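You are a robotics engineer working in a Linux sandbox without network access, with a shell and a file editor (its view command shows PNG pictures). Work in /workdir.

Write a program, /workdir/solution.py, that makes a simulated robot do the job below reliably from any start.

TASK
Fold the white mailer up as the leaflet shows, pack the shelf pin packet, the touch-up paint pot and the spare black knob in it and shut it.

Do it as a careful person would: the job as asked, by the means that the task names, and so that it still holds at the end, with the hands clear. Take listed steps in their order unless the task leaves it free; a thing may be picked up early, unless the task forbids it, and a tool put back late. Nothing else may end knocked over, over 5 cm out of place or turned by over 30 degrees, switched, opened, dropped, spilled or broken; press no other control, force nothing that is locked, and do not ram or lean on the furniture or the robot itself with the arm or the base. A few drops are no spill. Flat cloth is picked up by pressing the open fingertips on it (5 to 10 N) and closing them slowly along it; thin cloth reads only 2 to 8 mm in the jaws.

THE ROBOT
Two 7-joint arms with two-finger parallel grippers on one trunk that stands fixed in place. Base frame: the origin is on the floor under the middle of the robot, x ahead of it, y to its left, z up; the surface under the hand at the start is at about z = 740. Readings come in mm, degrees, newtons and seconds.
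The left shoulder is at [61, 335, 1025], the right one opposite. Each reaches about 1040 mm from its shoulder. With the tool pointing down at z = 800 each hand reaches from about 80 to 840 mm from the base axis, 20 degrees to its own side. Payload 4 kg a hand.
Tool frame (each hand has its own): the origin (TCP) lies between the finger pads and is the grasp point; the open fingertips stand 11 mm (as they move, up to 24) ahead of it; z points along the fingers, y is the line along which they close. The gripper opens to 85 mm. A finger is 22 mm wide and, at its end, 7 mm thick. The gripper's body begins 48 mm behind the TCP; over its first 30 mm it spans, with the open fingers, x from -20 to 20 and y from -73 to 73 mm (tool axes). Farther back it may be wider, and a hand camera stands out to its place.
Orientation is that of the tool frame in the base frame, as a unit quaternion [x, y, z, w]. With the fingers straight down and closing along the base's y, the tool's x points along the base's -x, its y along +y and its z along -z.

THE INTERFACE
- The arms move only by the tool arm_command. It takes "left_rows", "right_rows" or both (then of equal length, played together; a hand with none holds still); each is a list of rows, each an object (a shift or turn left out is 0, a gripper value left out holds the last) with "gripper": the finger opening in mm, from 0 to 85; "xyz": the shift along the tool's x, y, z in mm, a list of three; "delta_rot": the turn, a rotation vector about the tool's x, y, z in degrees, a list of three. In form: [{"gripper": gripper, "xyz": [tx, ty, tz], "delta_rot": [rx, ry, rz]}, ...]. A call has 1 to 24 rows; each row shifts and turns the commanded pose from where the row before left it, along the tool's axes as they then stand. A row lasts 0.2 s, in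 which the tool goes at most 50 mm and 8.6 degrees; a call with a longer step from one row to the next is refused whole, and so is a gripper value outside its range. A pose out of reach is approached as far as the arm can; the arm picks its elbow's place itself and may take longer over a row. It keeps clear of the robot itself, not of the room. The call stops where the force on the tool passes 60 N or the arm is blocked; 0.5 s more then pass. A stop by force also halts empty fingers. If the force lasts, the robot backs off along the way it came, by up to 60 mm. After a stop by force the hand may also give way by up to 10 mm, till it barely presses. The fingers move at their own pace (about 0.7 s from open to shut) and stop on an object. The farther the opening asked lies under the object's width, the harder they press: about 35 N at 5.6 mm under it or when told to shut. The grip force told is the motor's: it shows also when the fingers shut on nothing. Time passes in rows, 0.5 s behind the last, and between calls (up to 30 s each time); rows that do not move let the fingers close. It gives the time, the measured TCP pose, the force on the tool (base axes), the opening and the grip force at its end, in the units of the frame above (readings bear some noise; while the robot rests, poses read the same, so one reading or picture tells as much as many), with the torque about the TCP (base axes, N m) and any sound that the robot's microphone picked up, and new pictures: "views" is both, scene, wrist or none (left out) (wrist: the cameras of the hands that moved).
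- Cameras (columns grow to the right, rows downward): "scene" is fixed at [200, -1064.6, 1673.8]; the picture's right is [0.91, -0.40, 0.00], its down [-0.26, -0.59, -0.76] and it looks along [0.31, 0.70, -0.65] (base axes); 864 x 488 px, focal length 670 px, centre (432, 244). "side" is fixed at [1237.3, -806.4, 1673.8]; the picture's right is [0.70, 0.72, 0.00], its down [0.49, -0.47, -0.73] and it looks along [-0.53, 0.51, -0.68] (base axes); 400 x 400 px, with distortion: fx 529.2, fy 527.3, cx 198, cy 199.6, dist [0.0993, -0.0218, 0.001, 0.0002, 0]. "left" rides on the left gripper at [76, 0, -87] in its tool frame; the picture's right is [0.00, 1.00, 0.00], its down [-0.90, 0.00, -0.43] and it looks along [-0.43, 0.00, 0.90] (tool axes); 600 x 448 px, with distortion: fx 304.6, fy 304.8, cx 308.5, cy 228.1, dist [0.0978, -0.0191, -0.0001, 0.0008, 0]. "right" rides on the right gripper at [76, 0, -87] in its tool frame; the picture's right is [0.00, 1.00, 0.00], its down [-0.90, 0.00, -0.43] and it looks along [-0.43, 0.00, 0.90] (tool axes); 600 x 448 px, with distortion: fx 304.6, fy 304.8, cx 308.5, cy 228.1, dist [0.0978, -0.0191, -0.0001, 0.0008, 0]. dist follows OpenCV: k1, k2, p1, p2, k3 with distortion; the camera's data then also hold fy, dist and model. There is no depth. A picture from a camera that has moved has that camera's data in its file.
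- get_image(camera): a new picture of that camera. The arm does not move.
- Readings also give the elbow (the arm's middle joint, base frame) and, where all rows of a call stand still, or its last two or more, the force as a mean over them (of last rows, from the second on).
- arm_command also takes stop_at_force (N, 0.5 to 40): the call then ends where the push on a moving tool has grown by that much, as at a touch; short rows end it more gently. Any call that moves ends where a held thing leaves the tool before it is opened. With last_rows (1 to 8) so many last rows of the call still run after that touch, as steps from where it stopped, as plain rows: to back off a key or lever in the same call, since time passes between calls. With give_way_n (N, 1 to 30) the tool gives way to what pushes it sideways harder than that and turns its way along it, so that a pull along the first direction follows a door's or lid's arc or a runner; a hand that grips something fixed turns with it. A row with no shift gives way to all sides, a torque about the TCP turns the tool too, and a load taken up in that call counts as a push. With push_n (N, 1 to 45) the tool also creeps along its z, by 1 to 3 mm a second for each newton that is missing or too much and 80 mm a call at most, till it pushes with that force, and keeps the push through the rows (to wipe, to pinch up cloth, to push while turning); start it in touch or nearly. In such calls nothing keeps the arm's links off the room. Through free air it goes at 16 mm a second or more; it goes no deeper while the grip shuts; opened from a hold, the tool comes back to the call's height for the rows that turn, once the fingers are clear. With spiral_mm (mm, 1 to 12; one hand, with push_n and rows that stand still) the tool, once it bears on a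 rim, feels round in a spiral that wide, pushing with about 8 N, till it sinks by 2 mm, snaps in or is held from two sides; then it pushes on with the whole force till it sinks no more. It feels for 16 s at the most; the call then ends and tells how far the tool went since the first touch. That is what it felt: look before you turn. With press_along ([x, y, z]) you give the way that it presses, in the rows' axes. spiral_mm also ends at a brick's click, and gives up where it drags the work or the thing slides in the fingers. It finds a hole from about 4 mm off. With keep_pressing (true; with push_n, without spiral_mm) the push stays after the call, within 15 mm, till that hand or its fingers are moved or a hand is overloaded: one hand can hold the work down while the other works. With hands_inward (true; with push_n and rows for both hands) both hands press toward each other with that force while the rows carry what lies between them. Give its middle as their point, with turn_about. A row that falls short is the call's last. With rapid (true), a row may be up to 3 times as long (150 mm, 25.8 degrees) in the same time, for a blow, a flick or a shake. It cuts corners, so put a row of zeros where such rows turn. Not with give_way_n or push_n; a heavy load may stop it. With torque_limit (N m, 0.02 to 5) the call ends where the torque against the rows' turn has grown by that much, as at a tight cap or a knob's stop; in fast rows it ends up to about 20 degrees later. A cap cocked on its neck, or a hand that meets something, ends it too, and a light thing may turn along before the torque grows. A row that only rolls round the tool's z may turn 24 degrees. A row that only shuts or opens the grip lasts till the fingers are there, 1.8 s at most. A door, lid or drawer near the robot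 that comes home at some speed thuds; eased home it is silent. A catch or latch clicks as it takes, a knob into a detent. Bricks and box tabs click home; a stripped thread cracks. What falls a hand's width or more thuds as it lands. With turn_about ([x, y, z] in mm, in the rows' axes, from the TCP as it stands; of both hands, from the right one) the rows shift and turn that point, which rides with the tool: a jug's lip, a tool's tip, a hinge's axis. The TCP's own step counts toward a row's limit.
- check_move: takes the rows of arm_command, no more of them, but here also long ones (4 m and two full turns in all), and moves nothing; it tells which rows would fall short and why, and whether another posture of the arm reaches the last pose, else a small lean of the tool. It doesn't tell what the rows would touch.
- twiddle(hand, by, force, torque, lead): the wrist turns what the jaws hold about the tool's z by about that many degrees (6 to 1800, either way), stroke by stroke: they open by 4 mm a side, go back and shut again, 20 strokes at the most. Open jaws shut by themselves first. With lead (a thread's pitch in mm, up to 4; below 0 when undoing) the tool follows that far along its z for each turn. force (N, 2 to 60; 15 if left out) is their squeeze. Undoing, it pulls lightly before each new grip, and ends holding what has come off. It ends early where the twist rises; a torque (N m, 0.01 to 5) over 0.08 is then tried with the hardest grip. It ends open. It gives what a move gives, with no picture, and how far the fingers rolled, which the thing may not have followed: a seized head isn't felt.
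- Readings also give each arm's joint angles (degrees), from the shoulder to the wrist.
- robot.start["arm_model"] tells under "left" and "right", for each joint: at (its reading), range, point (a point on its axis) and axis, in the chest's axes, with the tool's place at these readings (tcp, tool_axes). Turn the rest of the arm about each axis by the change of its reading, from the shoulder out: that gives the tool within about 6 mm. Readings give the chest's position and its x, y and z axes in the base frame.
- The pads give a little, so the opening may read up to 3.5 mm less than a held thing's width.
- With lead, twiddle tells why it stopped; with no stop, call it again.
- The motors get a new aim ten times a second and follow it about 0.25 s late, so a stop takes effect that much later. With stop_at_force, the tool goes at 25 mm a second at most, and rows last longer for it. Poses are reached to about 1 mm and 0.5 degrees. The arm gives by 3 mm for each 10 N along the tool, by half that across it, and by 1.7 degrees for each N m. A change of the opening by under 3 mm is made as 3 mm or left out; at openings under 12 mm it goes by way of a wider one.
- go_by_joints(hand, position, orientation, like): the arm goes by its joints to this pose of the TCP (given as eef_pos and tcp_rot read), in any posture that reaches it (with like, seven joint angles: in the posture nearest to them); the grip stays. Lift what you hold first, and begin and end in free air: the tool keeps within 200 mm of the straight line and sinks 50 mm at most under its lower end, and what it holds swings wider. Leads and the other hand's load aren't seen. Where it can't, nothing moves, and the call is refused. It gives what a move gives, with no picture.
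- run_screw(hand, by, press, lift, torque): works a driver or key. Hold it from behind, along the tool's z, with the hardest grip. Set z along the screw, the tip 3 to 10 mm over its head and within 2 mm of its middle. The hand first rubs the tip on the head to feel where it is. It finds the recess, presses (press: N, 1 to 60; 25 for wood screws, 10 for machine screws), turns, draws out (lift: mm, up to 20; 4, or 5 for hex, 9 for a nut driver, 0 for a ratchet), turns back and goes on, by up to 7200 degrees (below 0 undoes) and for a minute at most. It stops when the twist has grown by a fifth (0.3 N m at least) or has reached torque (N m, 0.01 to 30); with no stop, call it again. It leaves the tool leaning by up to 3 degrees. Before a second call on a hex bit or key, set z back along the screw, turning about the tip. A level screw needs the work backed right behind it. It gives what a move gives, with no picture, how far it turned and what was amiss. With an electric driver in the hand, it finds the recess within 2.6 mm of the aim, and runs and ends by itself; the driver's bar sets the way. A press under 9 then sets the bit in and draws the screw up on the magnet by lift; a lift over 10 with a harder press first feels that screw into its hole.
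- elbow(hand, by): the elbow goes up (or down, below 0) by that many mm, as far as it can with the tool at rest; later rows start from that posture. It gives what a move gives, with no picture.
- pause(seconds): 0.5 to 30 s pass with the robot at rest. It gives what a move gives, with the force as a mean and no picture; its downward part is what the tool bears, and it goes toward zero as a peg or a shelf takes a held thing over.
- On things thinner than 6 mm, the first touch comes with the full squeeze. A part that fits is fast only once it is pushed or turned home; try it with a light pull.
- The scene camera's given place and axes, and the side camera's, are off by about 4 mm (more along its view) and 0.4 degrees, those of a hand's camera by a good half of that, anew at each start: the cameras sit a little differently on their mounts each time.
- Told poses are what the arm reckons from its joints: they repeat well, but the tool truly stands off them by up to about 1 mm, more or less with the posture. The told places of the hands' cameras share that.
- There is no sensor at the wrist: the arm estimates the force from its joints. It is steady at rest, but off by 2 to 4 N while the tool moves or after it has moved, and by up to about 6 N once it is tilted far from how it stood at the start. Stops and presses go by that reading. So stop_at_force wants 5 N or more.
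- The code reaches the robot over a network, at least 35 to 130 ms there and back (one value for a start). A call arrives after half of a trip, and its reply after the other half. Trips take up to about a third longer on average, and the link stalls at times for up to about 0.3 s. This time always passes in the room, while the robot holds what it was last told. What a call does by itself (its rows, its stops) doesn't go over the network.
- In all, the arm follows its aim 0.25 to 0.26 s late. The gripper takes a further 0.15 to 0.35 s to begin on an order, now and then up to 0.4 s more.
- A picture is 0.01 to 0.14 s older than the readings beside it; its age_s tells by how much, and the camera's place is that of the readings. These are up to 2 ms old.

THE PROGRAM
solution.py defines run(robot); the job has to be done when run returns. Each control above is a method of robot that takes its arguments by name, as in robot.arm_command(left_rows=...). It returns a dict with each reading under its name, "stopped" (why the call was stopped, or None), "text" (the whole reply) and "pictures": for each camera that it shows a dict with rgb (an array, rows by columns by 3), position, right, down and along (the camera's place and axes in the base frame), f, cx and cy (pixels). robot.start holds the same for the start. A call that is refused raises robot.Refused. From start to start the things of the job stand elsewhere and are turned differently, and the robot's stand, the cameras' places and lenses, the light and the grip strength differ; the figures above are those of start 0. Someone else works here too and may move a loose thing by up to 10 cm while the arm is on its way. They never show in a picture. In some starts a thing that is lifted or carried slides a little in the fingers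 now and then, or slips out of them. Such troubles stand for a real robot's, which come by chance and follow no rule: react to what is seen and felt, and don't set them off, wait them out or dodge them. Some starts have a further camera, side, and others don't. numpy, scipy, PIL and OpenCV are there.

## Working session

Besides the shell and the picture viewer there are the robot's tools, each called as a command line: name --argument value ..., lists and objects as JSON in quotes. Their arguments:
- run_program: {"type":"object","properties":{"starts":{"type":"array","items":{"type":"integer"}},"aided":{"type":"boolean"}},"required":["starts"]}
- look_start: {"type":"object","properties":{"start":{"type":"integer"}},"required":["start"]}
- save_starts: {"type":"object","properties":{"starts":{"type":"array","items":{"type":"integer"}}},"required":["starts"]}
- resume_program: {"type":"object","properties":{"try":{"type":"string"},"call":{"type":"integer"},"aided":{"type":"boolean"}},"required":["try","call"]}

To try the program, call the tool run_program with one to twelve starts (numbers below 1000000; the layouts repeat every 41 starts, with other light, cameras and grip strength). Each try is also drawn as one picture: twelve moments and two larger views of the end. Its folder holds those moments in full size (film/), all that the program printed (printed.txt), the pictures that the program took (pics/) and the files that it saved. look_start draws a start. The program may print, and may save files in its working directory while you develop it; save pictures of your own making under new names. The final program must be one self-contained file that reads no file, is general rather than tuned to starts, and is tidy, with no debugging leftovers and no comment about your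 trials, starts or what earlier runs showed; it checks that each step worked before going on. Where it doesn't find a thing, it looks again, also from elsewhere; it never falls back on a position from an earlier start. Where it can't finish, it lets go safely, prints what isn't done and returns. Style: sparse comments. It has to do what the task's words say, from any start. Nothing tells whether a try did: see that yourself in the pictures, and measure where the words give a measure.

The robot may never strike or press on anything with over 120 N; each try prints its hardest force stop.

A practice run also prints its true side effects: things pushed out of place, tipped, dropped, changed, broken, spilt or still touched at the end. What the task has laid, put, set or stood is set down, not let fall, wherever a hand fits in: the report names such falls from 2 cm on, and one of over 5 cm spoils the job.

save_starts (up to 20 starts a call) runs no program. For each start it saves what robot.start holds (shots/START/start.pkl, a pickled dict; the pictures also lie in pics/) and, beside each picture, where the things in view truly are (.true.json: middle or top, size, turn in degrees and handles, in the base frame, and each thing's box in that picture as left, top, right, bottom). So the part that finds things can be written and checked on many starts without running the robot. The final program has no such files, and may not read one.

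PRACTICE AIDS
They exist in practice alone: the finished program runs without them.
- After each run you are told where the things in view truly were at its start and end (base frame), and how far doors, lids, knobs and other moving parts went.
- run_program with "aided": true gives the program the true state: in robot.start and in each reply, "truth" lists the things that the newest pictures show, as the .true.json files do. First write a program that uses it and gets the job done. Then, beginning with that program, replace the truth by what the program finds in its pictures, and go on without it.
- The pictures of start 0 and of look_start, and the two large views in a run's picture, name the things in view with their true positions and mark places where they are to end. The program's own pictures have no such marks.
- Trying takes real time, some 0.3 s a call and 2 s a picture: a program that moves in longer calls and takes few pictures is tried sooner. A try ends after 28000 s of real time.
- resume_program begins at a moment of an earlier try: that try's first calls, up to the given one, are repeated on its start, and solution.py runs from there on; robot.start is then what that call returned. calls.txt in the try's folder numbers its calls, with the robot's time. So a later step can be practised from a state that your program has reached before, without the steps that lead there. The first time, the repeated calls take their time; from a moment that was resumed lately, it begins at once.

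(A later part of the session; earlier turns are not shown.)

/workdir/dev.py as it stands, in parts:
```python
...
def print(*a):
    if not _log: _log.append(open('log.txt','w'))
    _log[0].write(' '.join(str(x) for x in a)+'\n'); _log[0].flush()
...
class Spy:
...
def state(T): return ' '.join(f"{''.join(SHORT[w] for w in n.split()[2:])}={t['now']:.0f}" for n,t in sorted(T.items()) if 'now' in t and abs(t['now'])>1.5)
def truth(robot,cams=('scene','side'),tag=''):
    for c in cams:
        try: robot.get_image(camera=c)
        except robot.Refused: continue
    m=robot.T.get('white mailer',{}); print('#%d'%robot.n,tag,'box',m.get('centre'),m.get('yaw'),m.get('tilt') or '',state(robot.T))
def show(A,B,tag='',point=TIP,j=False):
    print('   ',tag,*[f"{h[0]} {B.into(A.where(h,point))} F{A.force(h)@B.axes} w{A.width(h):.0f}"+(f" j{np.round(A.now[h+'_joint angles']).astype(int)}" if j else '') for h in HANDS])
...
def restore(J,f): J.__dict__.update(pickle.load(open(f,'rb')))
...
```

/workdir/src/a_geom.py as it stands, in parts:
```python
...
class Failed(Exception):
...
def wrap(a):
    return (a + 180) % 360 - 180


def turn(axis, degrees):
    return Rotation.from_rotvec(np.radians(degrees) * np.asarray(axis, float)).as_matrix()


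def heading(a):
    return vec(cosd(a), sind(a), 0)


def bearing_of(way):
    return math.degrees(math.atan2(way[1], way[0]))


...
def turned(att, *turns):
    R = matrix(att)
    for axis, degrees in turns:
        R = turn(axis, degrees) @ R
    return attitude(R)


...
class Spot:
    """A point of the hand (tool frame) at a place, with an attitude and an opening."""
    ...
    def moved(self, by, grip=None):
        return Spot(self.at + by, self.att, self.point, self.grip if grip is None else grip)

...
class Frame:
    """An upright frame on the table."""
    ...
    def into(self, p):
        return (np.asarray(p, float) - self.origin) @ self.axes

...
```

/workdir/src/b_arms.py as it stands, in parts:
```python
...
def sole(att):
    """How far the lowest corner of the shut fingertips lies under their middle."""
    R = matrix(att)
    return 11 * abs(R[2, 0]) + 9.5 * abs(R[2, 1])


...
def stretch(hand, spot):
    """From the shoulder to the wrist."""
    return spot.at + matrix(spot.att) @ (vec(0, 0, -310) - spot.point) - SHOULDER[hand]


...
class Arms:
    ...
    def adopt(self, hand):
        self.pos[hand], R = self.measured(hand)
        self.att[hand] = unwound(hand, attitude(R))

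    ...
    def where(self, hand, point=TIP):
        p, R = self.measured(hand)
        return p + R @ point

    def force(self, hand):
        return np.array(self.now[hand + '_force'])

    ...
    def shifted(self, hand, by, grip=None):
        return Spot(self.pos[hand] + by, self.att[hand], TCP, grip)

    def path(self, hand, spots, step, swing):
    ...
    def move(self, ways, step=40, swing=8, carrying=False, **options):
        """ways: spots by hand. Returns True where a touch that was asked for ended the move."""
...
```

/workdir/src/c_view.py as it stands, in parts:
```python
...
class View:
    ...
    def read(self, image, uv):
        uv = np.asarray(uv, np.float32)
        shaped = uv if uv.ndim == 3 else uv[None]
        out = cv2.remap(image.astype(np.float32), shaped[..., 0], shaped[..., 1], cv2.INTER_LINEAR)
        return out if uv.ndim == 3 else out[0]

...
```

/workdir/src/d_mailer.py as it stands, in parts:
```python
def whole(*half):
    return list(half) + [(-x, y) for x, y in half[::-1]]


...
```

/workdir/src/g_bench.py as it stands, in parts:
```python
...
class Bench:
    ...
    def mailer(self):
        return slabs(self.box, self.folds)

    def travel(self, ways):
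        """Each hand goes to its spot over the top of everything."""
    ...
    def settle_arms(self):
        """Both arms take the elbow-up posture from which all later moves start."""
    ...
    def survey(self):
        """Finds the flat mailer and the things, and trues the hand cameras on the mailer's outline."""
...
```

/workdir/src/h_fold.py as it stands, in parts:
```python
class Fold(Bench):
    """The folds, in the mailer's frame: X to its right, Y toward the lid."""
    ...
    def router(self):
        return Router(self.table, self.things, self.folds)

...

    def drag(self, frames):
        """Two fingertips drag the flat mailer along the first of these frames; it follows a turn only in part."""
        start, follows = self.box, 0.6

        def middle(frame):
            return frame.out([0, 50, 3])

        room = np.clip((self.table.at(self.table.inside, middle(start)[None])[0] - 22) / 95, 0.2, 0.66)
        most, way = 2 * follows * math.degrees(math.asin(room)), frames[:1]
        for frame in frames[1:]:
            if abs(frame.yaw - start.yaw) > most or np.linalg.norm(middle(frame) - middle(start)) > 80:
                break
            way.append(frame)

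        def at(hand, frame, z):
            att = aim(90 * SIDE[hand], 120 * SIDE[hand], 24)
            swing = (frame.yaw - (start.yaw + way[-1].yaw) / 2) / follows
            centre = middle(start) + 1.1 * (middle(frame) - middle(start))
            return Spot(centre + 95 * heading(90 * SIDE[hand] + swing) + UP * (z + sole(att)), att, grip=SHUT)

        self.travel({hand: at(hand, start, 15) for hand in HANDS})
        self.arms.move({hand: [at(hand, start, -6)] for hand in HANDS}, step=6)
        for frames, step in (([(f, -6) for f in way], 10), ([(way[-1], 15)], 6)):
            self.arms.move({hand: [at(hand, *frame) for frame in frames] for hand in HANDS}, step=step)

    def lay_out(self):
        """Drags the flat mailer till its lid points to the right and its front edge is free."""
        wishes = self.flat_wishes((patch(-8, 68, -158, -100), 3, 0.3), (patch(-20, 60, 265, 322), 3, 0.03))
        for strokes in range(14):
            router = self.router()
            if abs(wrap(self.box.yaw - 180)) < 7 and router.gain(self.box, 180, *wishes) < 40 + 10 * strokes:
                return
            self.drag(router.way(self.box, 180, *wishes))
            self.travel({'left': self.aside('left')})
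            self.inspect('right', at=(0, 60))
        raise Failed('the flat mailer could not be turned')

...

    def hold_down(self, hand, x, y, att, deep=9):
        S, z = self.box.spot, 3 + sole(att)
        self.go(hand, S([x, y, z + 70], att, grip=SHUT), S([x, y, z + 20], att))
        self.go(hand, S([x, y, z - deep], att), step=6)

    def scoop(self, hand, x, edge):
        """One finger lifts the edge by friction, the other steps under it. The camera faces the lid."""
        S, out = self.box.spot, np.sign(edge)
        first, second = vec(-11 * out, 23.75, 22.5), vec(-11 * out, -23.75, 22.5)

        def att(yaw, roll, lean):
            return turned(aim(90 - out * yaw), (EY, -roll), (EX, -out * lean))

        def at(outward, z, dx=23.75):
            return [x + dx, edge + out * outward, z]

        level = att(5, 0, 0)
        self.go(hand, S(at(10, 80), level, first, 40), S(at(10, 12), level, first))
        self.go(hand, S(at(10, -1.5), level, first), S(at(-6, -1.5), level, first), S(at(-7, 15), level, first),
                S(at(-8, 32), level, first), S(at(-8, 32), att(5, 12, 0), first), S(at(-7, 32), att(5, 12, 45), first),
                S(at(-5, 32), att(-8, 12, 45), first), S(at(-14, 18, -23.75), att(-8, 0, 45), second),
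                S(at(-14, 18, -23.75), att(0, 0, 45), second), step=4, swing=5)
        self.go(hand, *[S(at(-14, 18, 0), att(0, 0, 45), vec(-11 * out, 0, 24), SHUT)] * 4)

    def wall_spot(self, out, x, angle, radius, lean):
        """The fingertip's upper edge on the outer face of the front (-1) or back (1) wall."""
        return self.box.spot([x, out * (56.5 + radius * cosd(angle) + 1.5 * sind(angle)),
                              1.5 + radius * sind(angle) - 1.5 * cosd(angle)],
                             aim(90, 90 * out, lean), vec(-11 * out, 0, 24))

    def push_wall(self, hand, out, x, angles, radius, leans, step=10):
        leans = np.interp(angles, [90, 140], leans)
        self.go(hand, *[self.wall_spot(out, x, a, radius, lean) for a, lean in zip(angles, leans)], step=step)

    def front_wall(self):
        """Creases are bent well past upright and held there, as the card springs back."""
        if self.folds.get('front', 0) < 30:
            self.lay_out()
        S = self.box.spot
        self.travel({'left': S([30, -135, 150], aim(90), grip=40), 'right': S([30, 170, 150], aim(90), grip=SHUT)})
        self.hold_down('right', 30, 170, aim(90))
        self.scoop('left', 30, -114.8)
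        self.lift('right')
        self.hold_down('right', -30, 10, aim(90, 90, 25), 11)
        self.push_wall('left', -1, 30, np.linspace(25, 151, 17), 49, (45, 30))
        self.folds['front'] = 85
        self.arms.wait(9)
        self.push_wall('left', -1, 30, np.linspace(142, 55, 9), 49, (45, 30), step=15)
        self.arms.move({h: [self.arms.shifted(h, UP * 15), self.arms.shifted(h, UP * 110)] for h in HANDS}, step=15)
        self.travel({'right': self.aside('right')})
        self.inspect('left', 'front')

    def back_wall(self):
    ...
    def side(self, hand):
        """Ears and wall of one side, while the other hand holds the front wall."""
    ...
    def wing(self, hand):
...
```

```bash
cd /workdir; sed -n 55,66p runs/041_start0/calls.txt | cut -c1-150; cat > solution.py <<'E'
import sys; sys.path.insert(0,'/workdir')
from dev import *
from dev import print
def run(robot):
    robot=Spy(robot); J=Fold(robot); A=J.arms; restore(J,'/workdir/runs/041_start0/state_056.pkl'); B=J.box; S=B.spot
    J.travel({'left': S([30, -135, 150], aim(90), grip=40), 'right': S([30, 170, 150], aim(90), grip=SHUT)})
    J.hold_down('right', 30, 170, aim(90)); show(A,B,'hold',j=1)
    out=-1; x=30; edge=-114.8; hand='left'
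    first, second = vec(-11 * out, 23.75, 22.5), vec(-11 * out, -23.75, 22.5)
    def att(yaw, roll, lean): return turned(aim(90 - out * yaw), (EY, -roll), (EX, -out * lean))
    def at(outward, z, dx=23.75): return [x + dx, edge + out * outward, z]
    level = att(5, 0, 0)
    J.go(hand, S(at(10, 80), level, first, 40), S(at(10, 12), level, first)); show(A,B,'over',first,j=1)
    for o,z in ((10,-1.5),(2,-1.5),(-2,-1.5),(-6,-1.5),(-6.5,5),(-7,15)):
        J.go(hand,S(at(o,z),level,first),step=4); show(A,B,(o,z),first); truth(robot,('left',))
E
```

```text
55 150.6 s pause
56 150.7 s get_image
57 154.8 s arm_command
58 156.2 s arm_command
59 157.8 s arm_command
60 159.3 s arm_command
61 164.7 s arm_command
62 168.9 s arm_command
63 170.8 s arm_command
64 172.0 s arm_command
65 172.7 s arm_command
66 173.7 s arm_command
```

resume_program --try "runs/041_start0" --call 56 --aided true

```text
start 0: the program ran to its end; ended at 166 s after 16 calls; force stops 0; side effects: spares box front is still touched; spares box lid is still touched; picture: runs/042_start0/film.png
truly, at the start (base frame, mm): white mailer middle [521.0, -255.0, 741.0], turned -112.0 degrees; shelf pin packet middle [543.0, 25.0, 750.0], turned 117.0 degrees; white mailer inside top [525.0, -257.0, 743.0], turned -112.0 degrees; touch-up paint pot middle [624.0, 34.0, 755.0], turned -65.0 degrees; spare black knob middle [468.0, -2.0, 752.0], turned -15.0 degrees; white mailer right front ear middle [401.0, -325.0, 741.0], turned to -0.0 degrees (shut 90.0, open 0.0); white mailer right outer wall middle [476.0, -364.0, 741.0], turned to -0.0 degrees (shut 90.0, open 0.0); white mailer right wall top middle [464.0, -395.0, 741.0], turned to 0.0 degrees (shut 90.0, open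 0.0); white mailer right inner wall middle [451.0, -425.0, 741.0], turned to 0.0 degrees (shut 90.0, open 0.0); white mailer front wall middle [442.0, -223.0, 741.0], turned to 0.0 degrees (shut 90.0, open 0.0); white mailer right back ear middle [557.0, -389.0, 741.0], turned to 0.0 degrees (shut 90.0, open 0.0); white mailer left front ear middle [484.0, -121.0, 741.0], turned to -0.0 degrees (shut 90.0, open 0.0); white mailer back wall middle [601.0, -288.0, 741.0], turned to -0.0 degrees (shut 90.0, open 0.0); white mailer left inner wall middle [590.0, -86.0, 741.0], turned to 0.0 degrees (shut 90.0, open 0.0); white mailer left wall top middle [578.0, -116.0, 741.0], turned to 0.0 degrees (shut 90.0, open 0.0); white mailer right lid wing middle [642.0, -412.0, 741.0], turned to 0.0 degrees (shut 90.0, open 0.0)
truly, at the end (base frame, mm): white mailer middle [571.0, -190.0, 747.0], turned -174.0 degrees; shelf pin packet middle [543.0, 25.0, 750.0], turned 117.0 degrees; white mailer inside top [571.0, -194.0, 748.0], turned -174.0 degrees; touch-up paint pot middle [624.0, 34.0, 755.0], turned -65.0 degrees; spare black knob middle [468.0, -2.0, 752.0], turned -15.0 degrees; white mailer lid middle [589.0, -360.0, 741.0], turned to 1.7 degrees (shut 90.0, open 0.0); white mailer front wall middle [562.0, -105.0, 753.0], turned to 0.2 degrees (shut 90.0, open 0.0); white mailer right lid wing middle [491.0, -371.0, 742.0], turned to 0.4 degrees (shut 90.0, open 0.0); white mailer tuck flap middle [598.0, -440.0, 742.0], turned to 0.3 degrees (shut 90.0, open 0.0); white mailer back wall middle [580.0, -276.0, 742.0], turned to 2.0 degrees (shut 90.0, open 0.0); white mailer right front ear middle [453.0, -118.0, 753.0], turned to 0.2 degrees (shut 90.0,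 open 0.0); white mailer right back ear middle [471.0, -286.0, 742.0], turned to 0.2 degrees (shut 90.0, open 0.0); white mailer left lid wing middle [688.0, -350.0, 742.0], turned to 0.4 degrees (shut 90.0, open 0.0); white mailer left front ear middle [671.0, -94.0, 753.0], turned to 0.2 degrees (shut 90.0, open 0.0); white mailer right outer wall middle [454.0, -203.0, 747.0], turned to 0.1 degrees (shut 90.0, open 0.0); white mailer left back ear middle [689.0, -263.0, 743.0], turned to 0.6 degrees (shut 90.0, open 0.0)
truly, parts that move: white mailer right front ear turns from 90 (shut) to 0 (open) degrees: -0 at the start, -0 to 0.2 on the way, 0.2 at the end; white mailer right outer wall turns from 90 (shut) to 0 (open) degrees: -0 at the start, -0 to 0.1 on the way, 0.1 at the end; white mailer right wall top turns from 90 (shut) to 0 (open) degrees: 0 at the start, 0 to 0 on the way, 0 at the end; white mailer right inner wall turns from 90 (shut) to 0 (open) degrees: 0 at the start, 0 to 0 on the way, 0 at the end; white mailer front wall turns from 90 (shut) to 0 (open) degrees: 0 at the start, 0 to 0.2 on the way, 0.2 at the end; white mailer right back ear turns from 90 (shut) to 0 (open) degrees: 0 at the start, 0 to 0.2 on the way, 0.2 at the end; white mailer left front ear turns from 90 (shut) to 0 (open) degrees: -0 at the start, -0 to 0.2 on the way, 0.2 at the end; white mailer back wall turns from 90 (shut) to 0 (open) degrees: -0 at the start, -0.1 to 2 on the way, 2 at the end
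```

```bash
cd /workdir; ./L
```

```text
    hold l [  30.3 -135.1  150. ] F[-0.   0.9 -0.6] w40 j[ 18  58 -58  59  46  84  19] r [ 28.4 168.8   2.6] F[ 4.  -0.1 17.6] w1 j[ -19   49  -26   94   29   43 -104]
    over l [  54.5 -124.2   11.8] F[0.4 0.5 1.2] w40 j[ 17  67 -53  68  52  68   9] r [ 51.9 179.9   4. ] F[ 4.  -0.  17.7] w0 j[ -19   49  -26   94   29   43 -104]
    (10, -1.5) l [  54.2 -125.    -0.5] F[ 0.2 -0.1  2.6] w40 r [ 51.9 179.9   4. ] F[ 3.5  0.1 17.5] w0
#6  box [570.0, -188.0, 742.0] -174.0  
    (2, -1.5) l [  53.9 -116.5   -0.3] F[ 0.6 -2.4  1.6] w40 r [ 51.9 179.9   4. ] F[ 3.8 -0.  17.7] w0
#8  box [570.0, -188.0, 742.0] -174.0  
    (-2, -1.5) l [  53.6 -115.5   -0.5] F[ 1.7 -6.7  4. ] w40 r [ 51.9 179.9   4. ] F[ 3.5  0.2 17.2] w0
#10  box [570.0, -188.0, 742.0] -174.0  
    (-6, -1.5) l [  53.3 -114.6   -0.5] F[  2.1 -10.    5.2] w40 r [ 51.3 181.    3.9] F[ 2.5  2.  16.9] w0
#12  box [571.0, -189.0, 742.0] -174.0  
    (-6.5, 5) l [  53.1 -113.3    2.3] F[ 0.4 -7.5 -0.2] w40 r [ 50.8 182.    3.8] F[ 1.8  2.5 17.8] w0
#14  box [571.0, -190.0, 743.0] -174.0 1 
    (-7, 15) l [  53.2 -112.6   12.5] F[ 0.5 -8.  -0.6] w40 r [ 50.8 182.1   3.9] F[ 1.7  2.6 17.5] w0
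#16  box [571.0, -190.0, 747.0] -174.0 4 bw=2 lid=2
```

```bash
cd /workdir; cat > solution.py <<'E'
import sys; sys.path.insert(0,'/workdir')
from dev import *
from dev import print
def run(robot):
    robot=Spy(robot); J=Fold(robot); A=J.arms; restore(J,'/workdir/runs/041_start0/state_056.pkl'); B=J.box; S=B.spot
    J.travel({'left': S([30, -135, 150], aim(90), grip=40), 'right': S([30, 170, 150], aim(90), grip=SHUT)})
    J.hold_down('right', 30, 170, aim(90))
    out=-1; x=30; edge=-114.8; hand='left'
    first, second = vec(-11 * out, 23.75, 22.5), vec(-11 * out, -23.75, 22.5)
    def att(yaw, roll, lean): return turned(aim(90 - out * yaw), (EY, -roll), (EX, -out * lean))
    def at(outward, z, dx=23.75): return [x + dx, edge + out * outward, z]
    level = att(5, 0, 0)
    J.go(hand, S(at(10, 80), level, first, 40), S(at(10, 12), level, first))
    for k,way in enumerate(([S(at(10, -1.5), level, first), S(at(-6, -1.5), level, first), S(at(-7, 15), level, first)],
                [S(at(-8, 32), level, first)], [S(at(-8, 32), att(5, 12, 0), first)], [S(at(-7.5, 32), att(5, 12, 22), first)], [S(at(-7, 32), att(5, 12, 45), first)],
                [S(at(-5, 32), att(-8, 12, 45), first)], [S(at(-14, 18, -23.75), att(-8, 0, 45), second)],
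                [S(at(-14, 18, -23.75), att(0, 0, 45), second)])):
        J.go(hand,*way,step=4,swing=5); robot.get_image(camera='left')
        print(k,B.into(A.where('left',first)),B.into(A.where('left',second)),A.force('left')@B.axes,'holder',B.into(A.where('right')),A.force('right')@B.axes,'wall',B.into(robot.T['white mailer front wall']['centre']),state(robot.T))
E
```

```text
(no output)
```

resume_program --try "runs/041_start0" --call 56 --aided true

```text
start 0: the program ran to its end; ended at 173 s after 20 calls; force stops 0; side effects: spares box front is still touched; spares box lid is still touched; picture: runs/043_start0/film.png
truly, at the start (base frame, mm): white mailer middle [521.0, -255.0, 741.0], turned -112.0 degrees; shelf pin packet middle [543.0, 25.0, 750.0], turned 117.0 degrees; white mailer inside top [525.0, -257.0, 743.0], turned -112.0 degrees; touch-up paint pot middle [624.0, 34.0, 755.0], turned -65.0 degrees; spare black knob middle [468.0, -2.0, 752.0], turned -15.0 degrees; white mailer right front ear middle [401.0, -325.0, 741.0], turned to -0.0 degrees (shut 90.0, open 0.0); white mailer right outer wall middle [476.0, -364.0, 741.0], turned to -0.0 degrees (shut 90.0, open 0.0); white mailer right wall top middle [464.0, -395.0, 741.0], turned to 0.0 degrees (shut 90.0, open 0.0); white mailer right inner wall middle [451.0, -425.0, 741.0], turned to 0.0 degrees (shut 90.0, open 0.0); white mailer front wall middle [442.0, -223.0, 741.0], turned to 0.0 degrees (shut 90.0, open 0.0); white mailer right back ear middle [557.0, -389.0, 741.0], turned to 0.0 degrees (shut 90.0, open 0.0); white mailer left front ear middle [484.0, -121.0, 741.0], turned to -0.0 degrees (shut 90.0, open 0.0); white mailer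 back wall middle [601.0, -288.0, 741.0], turned to -0.0 degrees (shut 90.0, open 0.0); white mailer left inner wall middle [590.0, -86.0, 741.0], turned to 0.0 degrees (shut 90.0, open 0.0); white mailer left wall top middle [578.0, -116.0, 741.0], turned to 0.0 degrees (shut 90.0, open 0.0); white mailer right lid wing middle [642.0, -412.0, 741.0], turned to 0.0 degrees (shut 90.0, open 0.0)
truly, at the end (base frame, mm): white mailer middle [571.0, -191.0, 754.0], turned -174.0 degrees; shelf pin packet middle [543.0, 25.0, 750.0], turned 117.0 degrees; white mailer inside top [571.0, -195.0, 755.0], turned -174.0 degrees; touch-up paint pot middle [624.0, 34.0, 755.0], turned -65.0 degrees; spare black knob middle [468.0, -2.0, 752.0], turned -15.0 degrees; white mailer lid middle [590.0, -360.0, 741.0], turned to 4.3 degrees (shut 90.0, open 0.0); white mailer front wall middle [562.0, -106.0, 766.0], turned to 1.2 degrees (shut 90.0, open 0.0); white mailer right lid wing middle [492.0, -371.0, 742.0], turned to 0.4 degrees (shut 90.0, open 0.0); white mailer tuck flap middle [598.0, -440.0, 742.0], turned to 0.3 degrees (shut 90.0, open 0.0); white mailer back wall middle [580.0, -276.0, 744.0], turned to 3.5 degrees (shut 90.0, open 0.0); white mailer right front ear middle [453.0, -120.0, 766.0], turned to 0.2 degrees (shut 90.0, open 0.0); white mailer right back ear middle [471.0, -286.0, 744.0], turned to 0.2 degrees (shut 90.0, open 0.0); white mailer left lid wing middle [688.0, -350.0, 742.0], turned to 0.4 degrees (shut 90.0, open 0.0); white mailer left front ear middle [671.0, -96.0, 766.0], turned to 0.2 degrees (shut 90.0, open 0.0); white mailer right outer wall middle [454.0, -204.0, 754.0], turned to 0.1 degrees (shut 90.0, open 0.0); white mailer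 left back ear middle [689.0, -262.0, 744.0], turned to 0.6 degrees (shut 90.0, open 0.0)
truly, parts that move: white mailer right front ear turns from 90 (shut) to 0 (open) degrees: -0 at the start, -0 to 0.2 on the way, 0.2 at the end; white mailer right outer wall turns from 90 (shut) to 0 (open) degrees: -0 at the start, -0 to 0.1 on the way, 0.1 at the end; white mailer right wall top turns from 90 (shut) to 0 (open) degrees: 0 at the start, 0 to 0 on the way, 0 at the end; white mailer right inner wall turns from 90 (shut) to 0 (open) degrees: 0 at the start, 0 to 0 on the way, 0 at the end; white mailer front wall turns from 90 (shut) to 0 (open) degrees: 0 at the start, 0 to 1.2 on the way, 1.2 at the end; white mailer right back ear turns from 90 (shut) to 0 (open) degrees: 0 at the start, 0 to 0.2 on the way, 0.2 at the end; white mailer left front ear turns from 90 (shut) to 0 (open) degrees: -0 at the start, -0 to 0.2 on the way, 0.2 at the end; white mailer back wall turns from 90 (shut) to 0 (open) degrees: -0 at the start, -0 to 4.9 on the way, 3.5 at the end
```

```bash
cd /workdir; ./L
```

```text
0 [  52.7 -113.    13.5] [   5.4 -117.1   13.4] [-0.2 -8.8 -0.6] holder [ 27.  171.1   2.6] [ 2.6  2.8 16.3] wall [ -0.7 -83.6  13. ] bw=2 lid=2
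1 [  52.6 -111.1   30.7] [   5.3 -115.1   30.5] [ 0.8 -7.6  0.1] holder [ 27.  171.1   2.6] [ 2.3  2.7 16.1] wall [ -0.4 -81.6  28. ] bw=5 lid=4
2 [  52.5 -110.9   32. ] [   6.2 -114.7   22.2] [ 0.9 -7.2 -0.2] holder [ 27.  171.2   2.6] [ 2.6  2.6 17.1] wall [ -0.4 -81.6  29. ] bw=5 lid=4
3 [  52.9 -110.5   32.4] [   6.6 -110.4   21.7] [ 0.4 -5.3  1. ] holder [ 26.9 171.3   2.6] [ 2.4  3.2 16.5] wall [ -0.4 -81.6  29. ] bw=5 lid=4
4 [  53.1 -110.8   32. ] [   6.9 -106.5   22.1] [ 0.6 -3.3  1.3] holder [ 26.9 171.3   2.6] [ 2.5  2.9 16.7] wall [ -0.4 -81.6  28. ] bw=5 lid=4
5 [  52.7 -110.    32.3] [  6.7 -98.3  30. ] [-0.1  1.9 -1.6] holder [ 26.9 171.3   2.6] [ 2.7  3.  17.1] wall [ -0.3 -80.6  33. ] bw=4 lid=6
6 [  52.3 -104.9   14.9] [   5.2 -100.3   19.6] [0.8 1.2 1.3] holder [ 26.9 171.3   2.6] [ 2.4  2.8 16.3] wall [ -0.5 -82.6  23. ] bw=3 lid=4
7 [  53.4 -101.2   18.3] [   5.9 -101.2   18.2] [ 2.1  0.8 -2.3] holder [ 26.9 171.3   2.6] [ 2.4  3.  16.2] wall [ -0.5 -82.6  26. ] bw=4 lid=4
```

```bash
cd /workdir; sed -n 66,72p runs/041_start0/calls.txt; cat > solution.py <<'E'
import sys; sys.path.insert(0,'/workdir')
from dev import *
from dev import print
def run(robot):
    robot=Spy(robot); J=Fold(robot); A=J.arms; restore(J,'/workdir/runs/041_start0/state_056.pkl'); B=J.box; S=B.spot
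    first, second = vec(11, 23.75, 22.5), vec(11, -23.75, 22.5)
    def tr(k):
        robot.get_image(camera='left'); robot.get_image(camera='right')
        print(k,B.into(A.where('left',first)),B.into(A.where('left',second)),A.force('left')@B.axes,'holder',B.into(A.where('right')),A.force('right')@B.axes,'wall',B.into(robot.T['white mailer front wall']['centre']),state(robot.T))
    J.travel({'left': S([30, -135, 150], aim(90), grip=40), 'right': S([30, 170, 150], aim(90), grip=SHUT)})
    J.hold_down('right', 30, 170, aim(90))
    J.scoop('left', 30, -114.8); tr('scooped')
    J.go('right', A.shifted('right', UP * 15), step=5); tr('up15')
    J.go('right', A.shifted('right', UP * 50)); tr('up')
    J.hold_down('right', -30, 10, aim(90, 90, 25), 11); tr('held')
E
```

```text
66 173.7 s arm_command
67 175.7 s arm_command
68 177.5 s arm_command
69 181.5 s arm_command
70 191.1 s pause
71 193.4 s arm_command
72 194.5 s arm_command
```

resume_program --try "runs/041_start0" --call 56 --aided true

```text
start 0: the program ran to its end; ended at 179 s after 21 calls; force stops 0; side effects: spares box is still touched; spares box front is still touched; picture: runs/044_start0/film.png
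truly, at the start (base frame, mm): white mailer middle [521.0, -255.0, 741.0], turned -112.0 degrees; shelf pin packet middle [543.0, 25.0, 750.0], turned 117.0 degrees; white mailer inside top [525.0, -257.0, 743.0], turned -112.0 degrees; touch-up paint pot middle [624.0, 34.0, 755.0], turned -65.0 degrees; spare black knob middle [468.0, -2.0, 752.0], turned -15.0 degrees; white mailer right front ear middle [401.0, -325.0, 741.0], turned to -0.0 degrees (shut 90.0, open 0.0); white mailer right outer wall middle [476.0, -364.0, 741.0], turned to -0.0 degrees (shut 90.0, open 0.0); white mailer right wall top middle [464.0, -395.0, 741.0], turned to 0.0 degrees (shut 90.0, open 0.0); white mailer right inner wall middle [451.0, -425.0, 741.0], turned to 0.0 degrees (shut 90.0, open 0.0); white mailer front wall middle [442.0, -223.0, 741.0], turned to 0.0 degrees (shut 90.0, open 0.0); white mailer right back ear middle [557.0, -389.0, 741.0], turned to 0.0 degrees (shut 90.0, open 0.0); white mailer left front ear middle [484.0, -121.0, 741.0], turned to -0.0 degrees (shut 90.0, open 0.0); white mailer back wall middle [601.0, -288.0, 741.0], turned to -0.0 degrees (shut 90.0, open 0.0); white mailer left inner wall middle [590.0, -86.0, 741.0], turned to 0.0 degrees (shut 90.0, open 0.0); white mailer left wall top middle [578.0, -116.0, 741.0], turned to 0.0 degrees (shut 90.0, open 0.0); white mailer right lid wing middle [642.0, -412.0, 741.0], turned to 0.0 degrees (shut 90.0, open 0.0)
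truly, at the end (base frame, mm): white mailer middle [572.0, -198.0, 741.0], turned -173.0 degrees; shelf pin packet middle [543.0, 25.0, 750.0], turned 117.0 degrees; white mailer inside top [573.0, -202.0, 743.0], turned -173.0 degrees; touch-up paint pot middle [624.0, 34.0, 755.0], turned -65.0 degrees; spare black knob middle [468.0, -2.0, 752.0], turned -15.0 degrees; white mailer front wall middle [563.0, -114.0, 751.0], turned to 18.4 degrees (shut 90.0, open 0.0); white mailer back wall middle [582.0, -283.0, 742.0], turned to 0.1 degrees (shut 90.0, open 0.0); white mailer left outer wall middle [689.0, -184.0, 742.0], turned to 0.2 degrees (shut 90.0, open 0.0); white mailer right front ear middle [454.0, -128.0, 750.0], turned to 0.2 degrees (shut 90.0, open 0.0); white mailer left back ear middle [691.0, -269.0, 742.0], turned to 0.6 degrees (shut 90.0, open 0.0); white mailer left wall top middle [722.0, -180.0, 742.0], turned to -0.0 degrees (shut 90.0, open 0.0); white mailer left front ear middle [672.0, -102.0, 750.0], turned to 0.2 degrees (shut 90.0, open 0.0); white mailer right outer wall middle [455.0, -211.0, 742.0], turned to 0.1 degrees (shut 90.0, open 0.0); white mailer left inner wall middle [754.0, -177.0, 742.0], turned to -0.0 degrees (shut 90.0, open 0.0); white mailer right back ear middle [473.0, -294.0, 742.0], turned to 0.2 degrees (shut 90.0, open 0.0); white mailer lid middle [592.0, -367.0, 742.0], turned to 0.4 degrees (shut 90.0, open 0.0)
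truly, parts that move: white mailer right front ear turns from 90 (shut) to 0 (open) degrees: -0 at the start, -0 to 0.2 on the way, 0.2 at the end; white mailer right outer wall turns from 90 (shut) to 0 (open) degrees: -0 at the start, -0.1 to 0.1 on the way, 0.1 at the end; white mailer right wall top turns from 90 (shut) to 0 (open) degrees: 0 at the start, 0 to 0 on the way, 0 at the end; white mailer right inner wall turns from 90 (shut) to 0 (open) degrees: 0 at the start, 0 to 0 on the way, 0 at the end; white mailer front wall turns from 90 (shut) to 0 (open) degrees: 0 at the start, 0 to 18.7 on the way, 18.4 at the end; white mailer right back ear turns from 90 (shut) to 0 (open) degrees: 0 at the start, 0 to 0.2 on the way, 0.2 at the end; white mailer left front ear turns from 90 (shut) to 0 (open) degrees: -0 at the start, -0 to 0.2 on the way, 0.2 at the end; white mailer back wall turns from 90 (shut) to 0 (open) degrees: -0 at the start, -0 to 5 on the way, 0.1 at the end
```

```bash
cd /workdir; ./L
```

```text
scooped [  53.4 -101.1   20. ] [   5.9 -101.1   20.1] [ 2.9  2.2 -0.1] holder [ 26.4 171.4   2.5] [ 2.2  3.5 14.8] wall [  1.5 -81.8  27. ] bw=4 fw=2 lid=4
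up15 [  53.2 -101.4   18.8] [   5.7 -101.3   18.9] [ 2.5  2.8 -1. ] holder [ 29.8 170.5   8.9] [ 0.  -0.5  1.5] wall [  0.1 -76.6  21. ] bw=3 fw=2 lid=3
up [  54.1 -101.9   18.5] [   6.6 -101.8   18.6] [ 2.   2.9 -1.1] holder [ 30.3 170.4  59.4] [0.6 0.4 1.6] wall [  1.2 -75.7  20. ] bw=3 fw=2 lid=3
held [  54.1 -102.7   18.2] [   6.6 -102.8   18.1] [ 2.3  0.6 -1.7] holder [-31.    9.5   7. ] [ 4.3  0.7 20.7] wall [ -0.7 -74.5  11. ] fw=18
```

```bash
cd /workdir; cat > solution.py <<'E'
import sys; sys.path.insert(0,'/workdir')
from dev import *
from dev import print
def run(robot):
    robot=Spy(robot); J=Fold(robot); A=J.arms; restore(J,'/workdir/runs/041_start0/state_056.pkl')
    def box():
        robot.get_image(camera='left'); m=robot.T['white mailer']; return Frame(*m['centre'][:2],740,m['yaw'])
    sg=1
    for toward,lean,deep,step,grip in ((120,24,6,10,4),(120,24,12,10,4),(120,24,18,10,4),(90,24,12,10,4),(120,24,12,4,4),(120,24,12,25,4),(90,24,12,10,0),(90,10,12,10,4),(90,35,12,10,4),(90,24,12,10,20)):
        B=J.box=box(); c0=B.out([0,50,3]); c1=vec(560,-200,743); swing=50*np.sign(wrap(180-B.yaw+.1))
        def at(h,t,z):
            att=aim(90*SIDE[h],toward*SIDE[h],lean)
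            return Spot(c0+t*(c1-c0)+95*heading(90*SIDE[h]+swing*(t-.5))+UP*(z+sole(att)),att,grip=grip)
        try:
            J.travel({h:at(h,0,15) for h in HANDS})
            A.move({h:[at(h,0,-deep)] for h in HANDS},step=6); F0=[A.force(h)[2] for h in HANDS]
            A.move({h:[at(h,t,-deep) for t in np.linspace(0,1,4)[1:]] for h in HANDS},step=step); F1=[A.force(h) for h in HANDS]
            A.move({h:[at(h,1,15)] for h in HANDS},step=6); A.move({h:[at(h,1,80)] for h in HANDS})
        except Failed as e: print(e)
        N=box(); print((toward,lean,deep,step,grip),'got',wrap(N.yaw-B.yaw),'of',swing,'shift',(c1-c0)[:2],'err',(N.out([0,50,3])-c1)[:2],vec(*F0),*F1)
E
```

```text
(no output)
```

resume_program --try "runs/041_start0" --call 56 --aided true

```text
start 0: the program ran to its end; ended at 262 s after 80 calls; force stops 0; side effects: none; picture: runs/045_start0/film.png
truly, at the start (base frame, mm): white mailer middle [521.0, -255.0, 741.0], turned -112.0 degrees; shelf pin packet middle [543.0, 25.0, 750.0], turned 117.0 degrees; white mailer inside top [525.0, -257.0, 743.0], turned -112.0 degrees; touch-up paint pot middle [624.0, 34.0, 755.0], turned -65.0 degrees; spare black knob middle [468.0, -2.0, 752.0], turned -15.0 degrees; white mailer right front ear middle [401.0, -325.0, 741.0], turned to -0.0 degrees (shut 90.0, open 0.0); white mailer right outer wall middle [476.0, -364.0, 741.0], turned to -0.0 degrees (shut 90.0, open 0.0); white mailer right wall top middle [464.0, -395.0, 741.0], turned to 0.0 degrees (shut 90.0, open 0.0); white mailer right inner wall middle [451.0, -425.0, 741.0], turned to 0.0 degrees (shut 90.0, open 0.0); white mailer front wall middle [442.0, -223.0, 741.0], turned to 0.0 degrees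 (shut 90.0, open 0.0); white mailer right back ear middle [557.0, -389.0, 741.0], turned to 0.0 degrees (shut 90.0, open 0.0); white mailer left front ear middle [484.0, -121.0, 741.0], turned to -0.0 degrees (shut 90.0, open 0.0); white mailer back wall middle [601.0, -288.0, 741.0], turned to -0.0 degrees (shut 90.0, open 0.0); white mailer left inner wall middle [590.0, -86.0, 741.0], turned to 0.0 degrees (shut 90.0, open 0.0); white mailer left wall top middle [578.0, -116.0, 741.0], turned to 0.0 degrees (shut 90.0, open 0.0); white mailer right lid wing middle [642.0, -412.0, 741.0], turned to 0.0 degrees (shut 90.0, open 0.0)
truly, at the end (base frame, mm): white mailer middle [592.0, -148.0, 742.0], turned 178.0 degrees; shelf pin packet middle [543.0, 25.0, 750.0], turned 117.0 degrees; white mailer inside top [592.0, -152.0, 743.0], turned 178.0 degrees; touch-up paint pot middle [624.0, 34.0, 755.0], turned -65.0 degrees; spare black knob middle [468.0, -2.0, 752.0], turned -15.0 degrees; white mailer lid middle [587.0, -318.0, 741.0], turned to 0.0 degrees (shut 90.0, open 0.0); white mailer right front ear middle [485.0, -60.0, 742.0], turned to 0.5 degrees (shut 90.0, open 0.0); white mailer right outer wall middle [474.0, -144.0, 742.0], turned to 0.1 degrees (shut 90.0, open 0.0); white mailer back wall middle [590.0, -234.0, 742.0], turned to -0.0 degrees (shut 90.0, open 0.0); white mailer front wall middle [595.0, -62.0, 742.0], turned to 0.8 degrees (shut 90.0, open 0.0); white mailer right wall top middle [442.0, -143.0, 742.0], turned to -0.1 degrees (shut 90.0, open 0.0); white mailer left lid wing middle [686.0, -322.0, 742.0], turned to 1.3 degrees (shut 90.0, open 0.0); white mailer tuck flap middle [585.0, -399.0, 742.0], turned to 0.8 degrees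 (shut 90.0, open 0.0); white mailer right lid wing middle [488.0, -316.0, 742.0], turned to 1.4 degrees (shut 90.0, open 0.0); white mailer left back ear middle [699.0, -236.0, 742.0], turned to 1.0 degrees (shut 90.0, open 0.0); white mailer right inner wall middle [409.0, -142.0, 742.0], turned to -0.0 degrees (shut 90.0, open 0.0)
truly, parts that move: white mailer right front ear turns from 90 (shut) to 0 (open) degrees: -0 at the start, -0 to 0.5 on the way, 0.5 at the end; white mailer right outer wall turns from 90 (shut) to 0 (open) degrees: -0 at the start, -0 to 0.6 on the way, 0.1 at the end; white mailer right wall top turns from 90 (shut) to 0 (open) degrees: 0 at the start, -0.1 to 0 on the way, -0.1 at the end; white mailer right inner wall turns from 90 (shut) to 0 (open) degrees: 0 at the start, 0 to 0 on the way, -0 at the end; white mailer front wall turns from 90 (shut) to 0 (open) degrees: 0 at the start, 0 to 1 on the way, 0.8 at the end; white mailer right back ear turns from 90 (shut) to 0 (open) degrees: 0 at the start, 0 to 1.2 on the way, 1.2 at the end; white mailer left front ear turns from 90 (shut) to 0 (open) degrees: -0 at the start, -0 to 0.5 on the way, 0.5 at the end; white mailer back wall turns from 90 (shut) to 0 (open) degrees: -0 at the start, -0.1 to -0 on the way, -0 at the end
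```

```bash
cd /workdir; ./L
```

```text
(120, 24, 6, 10, 4) got -14.0 of -50.0 shift [-15.2  37.7] err [  5.  -19.5] [5.  8.8] [-3.  -1.5  3.9] [ 1.5 -2.4  5.2]
(120, 24, 12, 10, 4) got 20.0 of 50.0 shift [-5.  19.5] err [31.4  3.1] [11.3 24.8] [2.7 0.7 9.8] [-7.3 -5.9 20.5]
(120, 24, 18, 10, 4) got -20.0 of -50.0 shift [-31.4  -3.1] err [14.  -4.5] [20.9 27. ] [-6.  -1.  17.2] [12.4 -2.9 23.2]
(90, 24, 12, 10, 4) got 17.0 of 50.0 shift [-14.    4.5] err [30.8  2.6] [14.2 26.3] [ 5.8  1.5 13.2] [-9.2 -3.5 24.4]
(120, 24, 12, 4, 4) got -19.0 of -50.0 shift [-30.8  -2.6] err [19.3 -6.2] [14.1 19.1] [-4.6 -0.9 12.3] [ 6.8 -2.  13.5]
(120, 24, 12, 25, 4) got 15.0 of 50.0 shift [-19.3   6.2] err [42.4  5.2] [11.9 22.1] [ 1.4 -1.6 10.6] [-7.2 -4.7 22.4]
(90, 24, 12, 10, 0) got -14.0 of -50.0 shift [-42.4  -5.2] err [27.2 -4.4] [14.8 19.5] [-4.8 -1.4 13.5] [ 9.5 -2.7 19.5]
(90, 10, 12, 10, 4) got 12.0 of 50.0 shift [-27.2   4.4] err [37.6  3.1] [11.5 22.1] [ 6.4  1.4 12.2] [-8.4 -3.3 24.4]
(90, 35, 12, 10, 4) got -20.0 of -50.0 shift [-37.6  -3.1] err [15.4 -3.8] [16.2 20.6] [-4.8 -1.8 13.6] [ 8.2 -2.9 24.7]
(90, 24, 12, 10, 20) got 15.0 of 50.0 shift [-15.4   3.8] err [30.3  2. ] [14.8 22.7] [ 8.2  2.  11.7] [-8.5 -5.2 21.8]
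```

```bash
cd /workdir; cat > solution.py <<'E'
import sys; sys.path.insert(0,'/workdir')
from dev import *
from dev import print
def run(robot):
    robot=Spy(robot); J=Fold(robot); A=J.arms; restore(J,'/workdir/runs/041_start0/state_056.pkl')
    def box():
        robot.get_image(camera='left'); m=robot.T['white mailer']; return Frame(*m['centre'][:2],740,m['yaw'])
    for pl,pr,yaw,to,deep in (((0,-45),(0,145),186,(560,-150),8),((76,-46),(66,112),160,(560,-150),8),((72,-100),(-66,112),195,(560,-150),8),((110,-82),(102,175),160,(560,-150),8),
            ((76,-46),(-66,112),195,(560,-150),8),((-72,-100),(66,112),160,(560,-150),8),((110,-82),(-110,82),130,(560,-150),8),((76,-46),(-76,46),160,(560,-150),8),((110,-82),(110,82),190,(560,-150),8)):
        B=J.box=box(); P={'left':pl,'right':pr}; swing=wrap(yaw-B.yaw)
        def F(t): return Frame(*(B.origin+t*(vec(*to,740)-B.origin)),B.yaw+t*swing)
        def at(h,t,z):
            att=aim(90*SIDE[h],120*SIDE[h],24)
            return Spot(F(t).out([*P[h],3+z+sole(att)]),att,grip=4)
        try:
            J.travel({h:at(h,0,15) for h in HANDS})
            A.move({h:[at(h,0,-deep)] for h in HANDS},step=6)
            A.move({h:[at(h,t,-deep) for t in np.linspace(0,1,4)[1:]] for h in HANDS},step=10); F1=[A.force(h) for h in HANDS]
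            A.move({h:[at(h,1,15)] for h in HANDS},step=6); A.move({h:[at(h,1,80)] for h in HANDS})
        except Failed as e: print(e)
        N=box(); print(pl,pr,'got',wrap(N.yaw-B.yaw),'of',swing,*[f'{(F(1).out([*P[h],0])-B.out([*P[h],0]))[:2]} slip {(F(1).out([*P[h],0])-N.out([*P[h],0]))[:2]}' for h in HANDS],*F1)
E
```

```text
(no output)
```

resume_program --try "runs/041_start0" --call 56 --aided true

```text
start 0: the program ran to its end; ended at 234 s after 67 calls; force stops 0; side effects: none; picture: runs/046_start0/film.png
truly, at the start (base frame, mm): white mailer middle [521.0, -255.0, 741.0], turned -112.0 degrees; shelf pin packet middle [543.0, 25.0, 750.0], turned 117.0 degrees; white mailer inside top [525.0, -257.0, 743.0], turned -112.0 degrees; touch-up paint pot middle [624.0, 34.0, 755.0], turned -65.0 degrees; spare black knob middle [468.0, -2.0, 752.0], turned -15.0 degrees; white mailer right front ear middle [401.0, -325.0, 741.0], turned to -0.0 degrees (shut 90.0, open 0.0); white mailer right outer wall middle [476.0, -364.0, 741.0], turned to -0.0 degrees (shut 90.0, open 0.0); white mailer right wall top middle [464.0, -395.0, 741.0], turned to 0.0 degrees (shut 90.0, open 0.0); white mailer right inner wall middle [451.0, -425.0, 741.0], turned to 0.0 degrees (shut 90.0, open 0.0); white mailer front wall middle [442.0, -223.0, 741.0], turned to 0.0 degrees (shut 90.0, open 0.0); white mailer right back ear middle [557.0, -389.0, 741.0], turned to 0.0 degrees (shut 90.0, open 0.0); white mailer left front ear middle [484.0, -121.0, 741.0], turned to -0.0 degrees (shut 90.0, open 0.0); white mailer back wall middle [601.0, -288.0, 741.0], turned to -0.0 degrees (shut 90.0, open 0.0); white mailer left inner wall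 middle [590.0, -86.0, 741.0], turned to 0.0 degrees (shut 90.0, open 0.0); white mailer left wall top middle [578.0, -116.0, 741.0], turned to 0.0 degrees (shut 90.0, open 0.0); white mailer right lid wing middle [642.0, -412.0, 741.0], turned to 0.0 degrees (shut 90.0, open 0.0)
truly, at the end (base frame, mm): white mailer middle [577.0, -171.0, 742.0], turned 172.0 degrees; shelf pin packet middle [549.0, 35.0, 750.0], turned 133.0 degrees; white mailer inside top [577.0, -175.0, 743.0], turned 172.0 degrees; touch-up paint pot middle [624.0, 34.0, 755.0], turned -65.0 degrees; spare black knob middle [470.0, 7.0, 752.0], turned -10.0 degrees; white mailer right back ear middle [457.0, -241.0, 742.0], turned to -0.0 degrees (shut 90.0, open 0.0); white mailer right front ear middle [479.0, -73.0, 742.0], turned to 0.0 degrees (shut 90.0, open 0.0); white mailer right lid wing middle [457.0, -328.0, 742.0], turned to 0.1 degrees (shut 90.0, open 0.0); white mailer right wall top middle [428.0, -151.0, 742.0], turned to 0.1 degrees (shut 90.0, open 0.0); white mailer right inner wall middle [396.0, -147.0, 742.0], turned to 0.0 degrees (shut 90.0, open 0.0); white mailer right outer wall middle [460.0, -156.0, 742.0], turned to 0.0 degrees (shut 90.0, open 0.0); white mailer back wall middle [566.0, -257.0, 742.0], turned to -0.0 degrees (shut 90.0, open 0.0); white mailer lid middle [555.0, -340.0, 742.0], turned to 0.0 degrees (shut 90.0, open 0.0); white mailer front wall middle [589.0, -86.0, 742.0], turned to -0.0 degrees (shut 90.0, open 0.0); white mailer tuck flap middle [544.0, -420.0, 742.0], turned to 0.3 degrees (shut 90.0, open 0.0); white mailer left lid wing middle [652.0, -354.0, 742.0], turned to 0.4 degrees (shut 90.0, open 0.0)
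truly, parts that move: white mailer right front ear turns from 90 (shut) to 0 (open) degrees: -0 at the start, -0.1 to 0.2 on the way, 0 at the end; white mailer right outer wall turns from 90 (shut) to 0 (open) degrees: -0 at the start, -0 to 0.1 on the way, 0 at the end; white mailer right wall top turns from 90 (shut) to 0 (open) degrees: 0 at the start, 0 to 0.1 on the way, 0.1 at the end; white mailer right inner wall turns from 90 (shut) to 0 (open) degrees: 0 at the start, 0 to 0 on the way, 0 at the end; white mailer front wall turns from 90 (shut) to 0 (open) degrees: 0 at the start, -0.1 to 0.2 on the way, -0 at the end; white mailer right back ear turns from 90 (shut) to 0 (open) degrees: 0 at the start, -0.1 to 0.3 on the way, -0 at the end; white mailer left front ear turns from 90 (shut) to 0 (open) degrees: -0 at the start, -0 to 0.2 on the way, 0.2 at the end; white mailer back wall turns from 90 (shut) to 0 (open) degrees: -0 at the start, -0.1 to 0.1 on the way, -0 at the end
```

```bash
cd /workdir; ./L
```

```text
(0, -45) (0, 145) got 0.0 of 0.0 [-10.  38.] slip [-5.  9.] [-10.  38.] slip [-5.  9.] [-1.9 -3.9  6. ] [ 2.5 -3.6 10. ]
(76, -46) (66, 112) got -18.0 of -26.0 [19.7 40.4] slip [9.1 6.4] [-51.4  44.6] slip [-12.5  11.2] [-2.1 -0.1  9. ] [ 4.7 -7.6 12.2]
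(72, -100) (-66, 112) got 19.0 of 27.0 [-45.8 -36.8] slip [-19.8 -20.5] [51.5 30.2] slip [5.6 4. ] [-0.3 -2.1  7.9] [-3.2 -5.  12.5]
(110, -82) (102, 175) got -17.0 of -27.0 [35.9 38.7] slip [14.8 12.8] [-83.8  48.6] slip [-28.9  23.1] [-3.4  0.8 10.3] [ 2.1 -6.9 11.3]
(76, -46) (-66, 112) got 16.0 of 25.0 [-22.5 -35.7] slip [-15.9 -22. ] [43.2 28.7] slip [4.4 4.4] [0.3 2.1 7.7] [-0.9 -5.6 11.5]
(-72, -100) (66, 112) got -17.0 of -26.0 [ 29.7 -46.6] slip [ 10.1 -24.1] [-57.4  26.6] slip [-16.2   5.7] [-1.2 -0.3  8. ] [ 3.2 -3.5 10.3]
(110, -82) (-110, 82) got -28.0 of -39.0 [82.4 26.5] slip [20.  8.] [-86.4 -44.5] slip [-32.  -0.] [-3.7 -2.2  9.1] [4.2 2.  9.4]
   lag #57  left [4.7 1.2 4.9] 5 [  28   48  -14  100    9   10 -135]
(76, -46) (-76, 46) got 8.0 of 19.0 [-31.6 -10.4] slip [-21.2 -10.4] [19.6 18.4] slip [7.2 8.4] [1.2 0.3 4.6] [-2.6 -4.7 10.7]
(110, -82) (110, 82) got 23.0 of 41.0 [-77.5 -66.3] slip [-42.1 -13.9] [ 35.4 -87.2] slip [  9.3 -13. ] [-0.6  2.6  5.5] [-3.8  3.2 17. ]
```

```bash
cd /workdir; python - <<'E'
s=open('src/h_fold.py').read()
a=s.index("    def drag("); b=s.index("    def lay_out")
s=s[:a]+'''    def stroke(self, router, frames, ends):
        """Fingertip spots that drag the mailer by two of its points through as many of the frames as they can."""
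        start, table, pivot = self.box, self.table, (ends[0] + ends[1]) / 2
        stroke = []
        for frame in [start] + frames:
            # The card slips under the fingers, so they go farther than it has to.
            middle = start.out(pivot) + (frame.out(pivot) - start.out(pivot)) / 0.8
            tips = middle + (ends - pivot) @ turn(UP, start.yaw + (frame.yaw - start.yaw) / 0.68).T
            if abs(wrap(bearing_of(tips[0] - tips[1]) - 90)) > 52 or np.linalg.norm(tips - start.out(ends), axis=1).max() > 150:
                break
            atts = [aim(90 * SIDE[hand], 120 * SIDE[hand], 24) for hand in HANDS]
            spots = {hand: Spot(tip + UP * sole(att), att, grip=SHUT) for hand, tip, att in zip(HANDS, tips, atts)}
            if (min(table.at(table.inside, tips)) < 18 or min(table.at(table.cloth, tips)) < 12
                    or min(table.at(table.standing, tips)) < 70 or max(table.at(router.solid, tips)) > 0
                    or any(np.linalg.norm(stretch(hand, spot)) > REACH for hand, spot in spots.items())):
                break
            stroke.append(spots)
        return stroke

    def drag(self, router, frames):
        """Two fingertips drag the flat mailer. They press near panel corners, where it turns most easily."""
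        points = [vec(*p, 3) for p in whole((72, -88), (76, -46), (76, 46), (62, 112), (60, 205), (104, -76), (104, 76), (135, 0))]
        pairs = [np.array([p, q]) for p in points for q in points if 155 < np.linalg.norm(p - q) < 300]
        pairs.sort(key=lambda ends: np.linalg.norm(ends.mean(0) - 50 * EY) - 0.5 * np.linalg.norm(ends[0] - ends[1]))
        stroke = max((self.stroke(router, frames, ends) for ends in pairs), key=len)
        if len(stroke) < 2:
            raise Failed('there is no room to drag the mailer')
        self.travel({hand: stroke[0][hand].moved(15 * UP) for hand in HANDS})
        self.arms.move({hand: [stroke[0][hand].moved(-5 * UP)] for hand in HANDS}, step=6)
        self.arms.move({hand: [spots[hand].moved(-5 * UP) for spots in stroke[:1] * 4 + stroke] for hand in HANDS},
                       step=12, push_n=14)
        for hand in HANDS:
            self.arms.adopt(hand)
        self.arms.move({hand: [self.arms.shifted(hand, 20 * UP)] for hand in HANDS}, step=6)

'''+s[b:]
s=s.replace("self.drag(router.way(self.box, 180, *wishes))","self.drag(router, router.way(self.box, 180, *wishes))")
s=s.replace('''    def hold_down(self, hand, x, y, att, deep=9):
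        S, z = self.box.spot, 3 + sole(att)
        self.go(hand, S([x, y, z + 70], att, grip=SHUT), S([x, y, z + 20], att))
''','''    def hold_down(self, hand, x, y, att, deep=9, draw=0):
        S, z = self.box.spot, 3 + sole(att)
        self.go(hand, S([x, y + draw, z + 70], att, grip=SHUT), S([x, y + draw, z + 20], att))
''')
s=s.replace("self.go(hand, *[S(at(-14, 18, 0), att(0, 0, 45), vec(-11 * out, 0, 24), SHUT)] * 4)",
"self.go(hand, *[S(at(inward, 18, 0), att(0, 0, 45), vec(-11 * out, 0, 24), SHUT) for inward in (-14, -17, -20, -22)])")
s=s.replace("self.hold_down('right', -30, 10, aim(90, 90, 25), 11)","self.hold_down('right', -30, 10, aim(90, 90, 25), 11, draw=10)")
s=s.replace('''        leans = np.interp(angles, [90, 140], leans)
        self.go(hand, *[self.wall_spot(out, x, a, radius, lean) for a, lean in zip(angles, leans)], step=step)
''','''        radii, leans = radius - np.interp(angles, [30, 90], [10, 0]), np.interp(angles, [90, 140], leans)
        self.go(hand, *[self.wall_spot(out, x, *place) for place in zip(angles, radii, leans)], step=step)
''')
s=s.replace("np.linspace(25, 151, 17), 49","np.linspace(30, 151, 17), 49")
open('src/h_fold.py','w').write(s)
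E
cat > solution.py <<'E'
import sys; sys.path.insert(0,'/workdir')
from dev import *
from dev import print
def run(robot):
    robot=Spy(robot); J=Fold(robot)
    try:
        J.settle_arms(); J.survey(); J.front_wall(); J.back_wall(); J.side('right'); J.side('left'); J.wing('right'); J.wing('left')
    except Exception: print(traceback.format_exc()[-900:])
E
./R -c "import dev"
```

```text
(no output)
```

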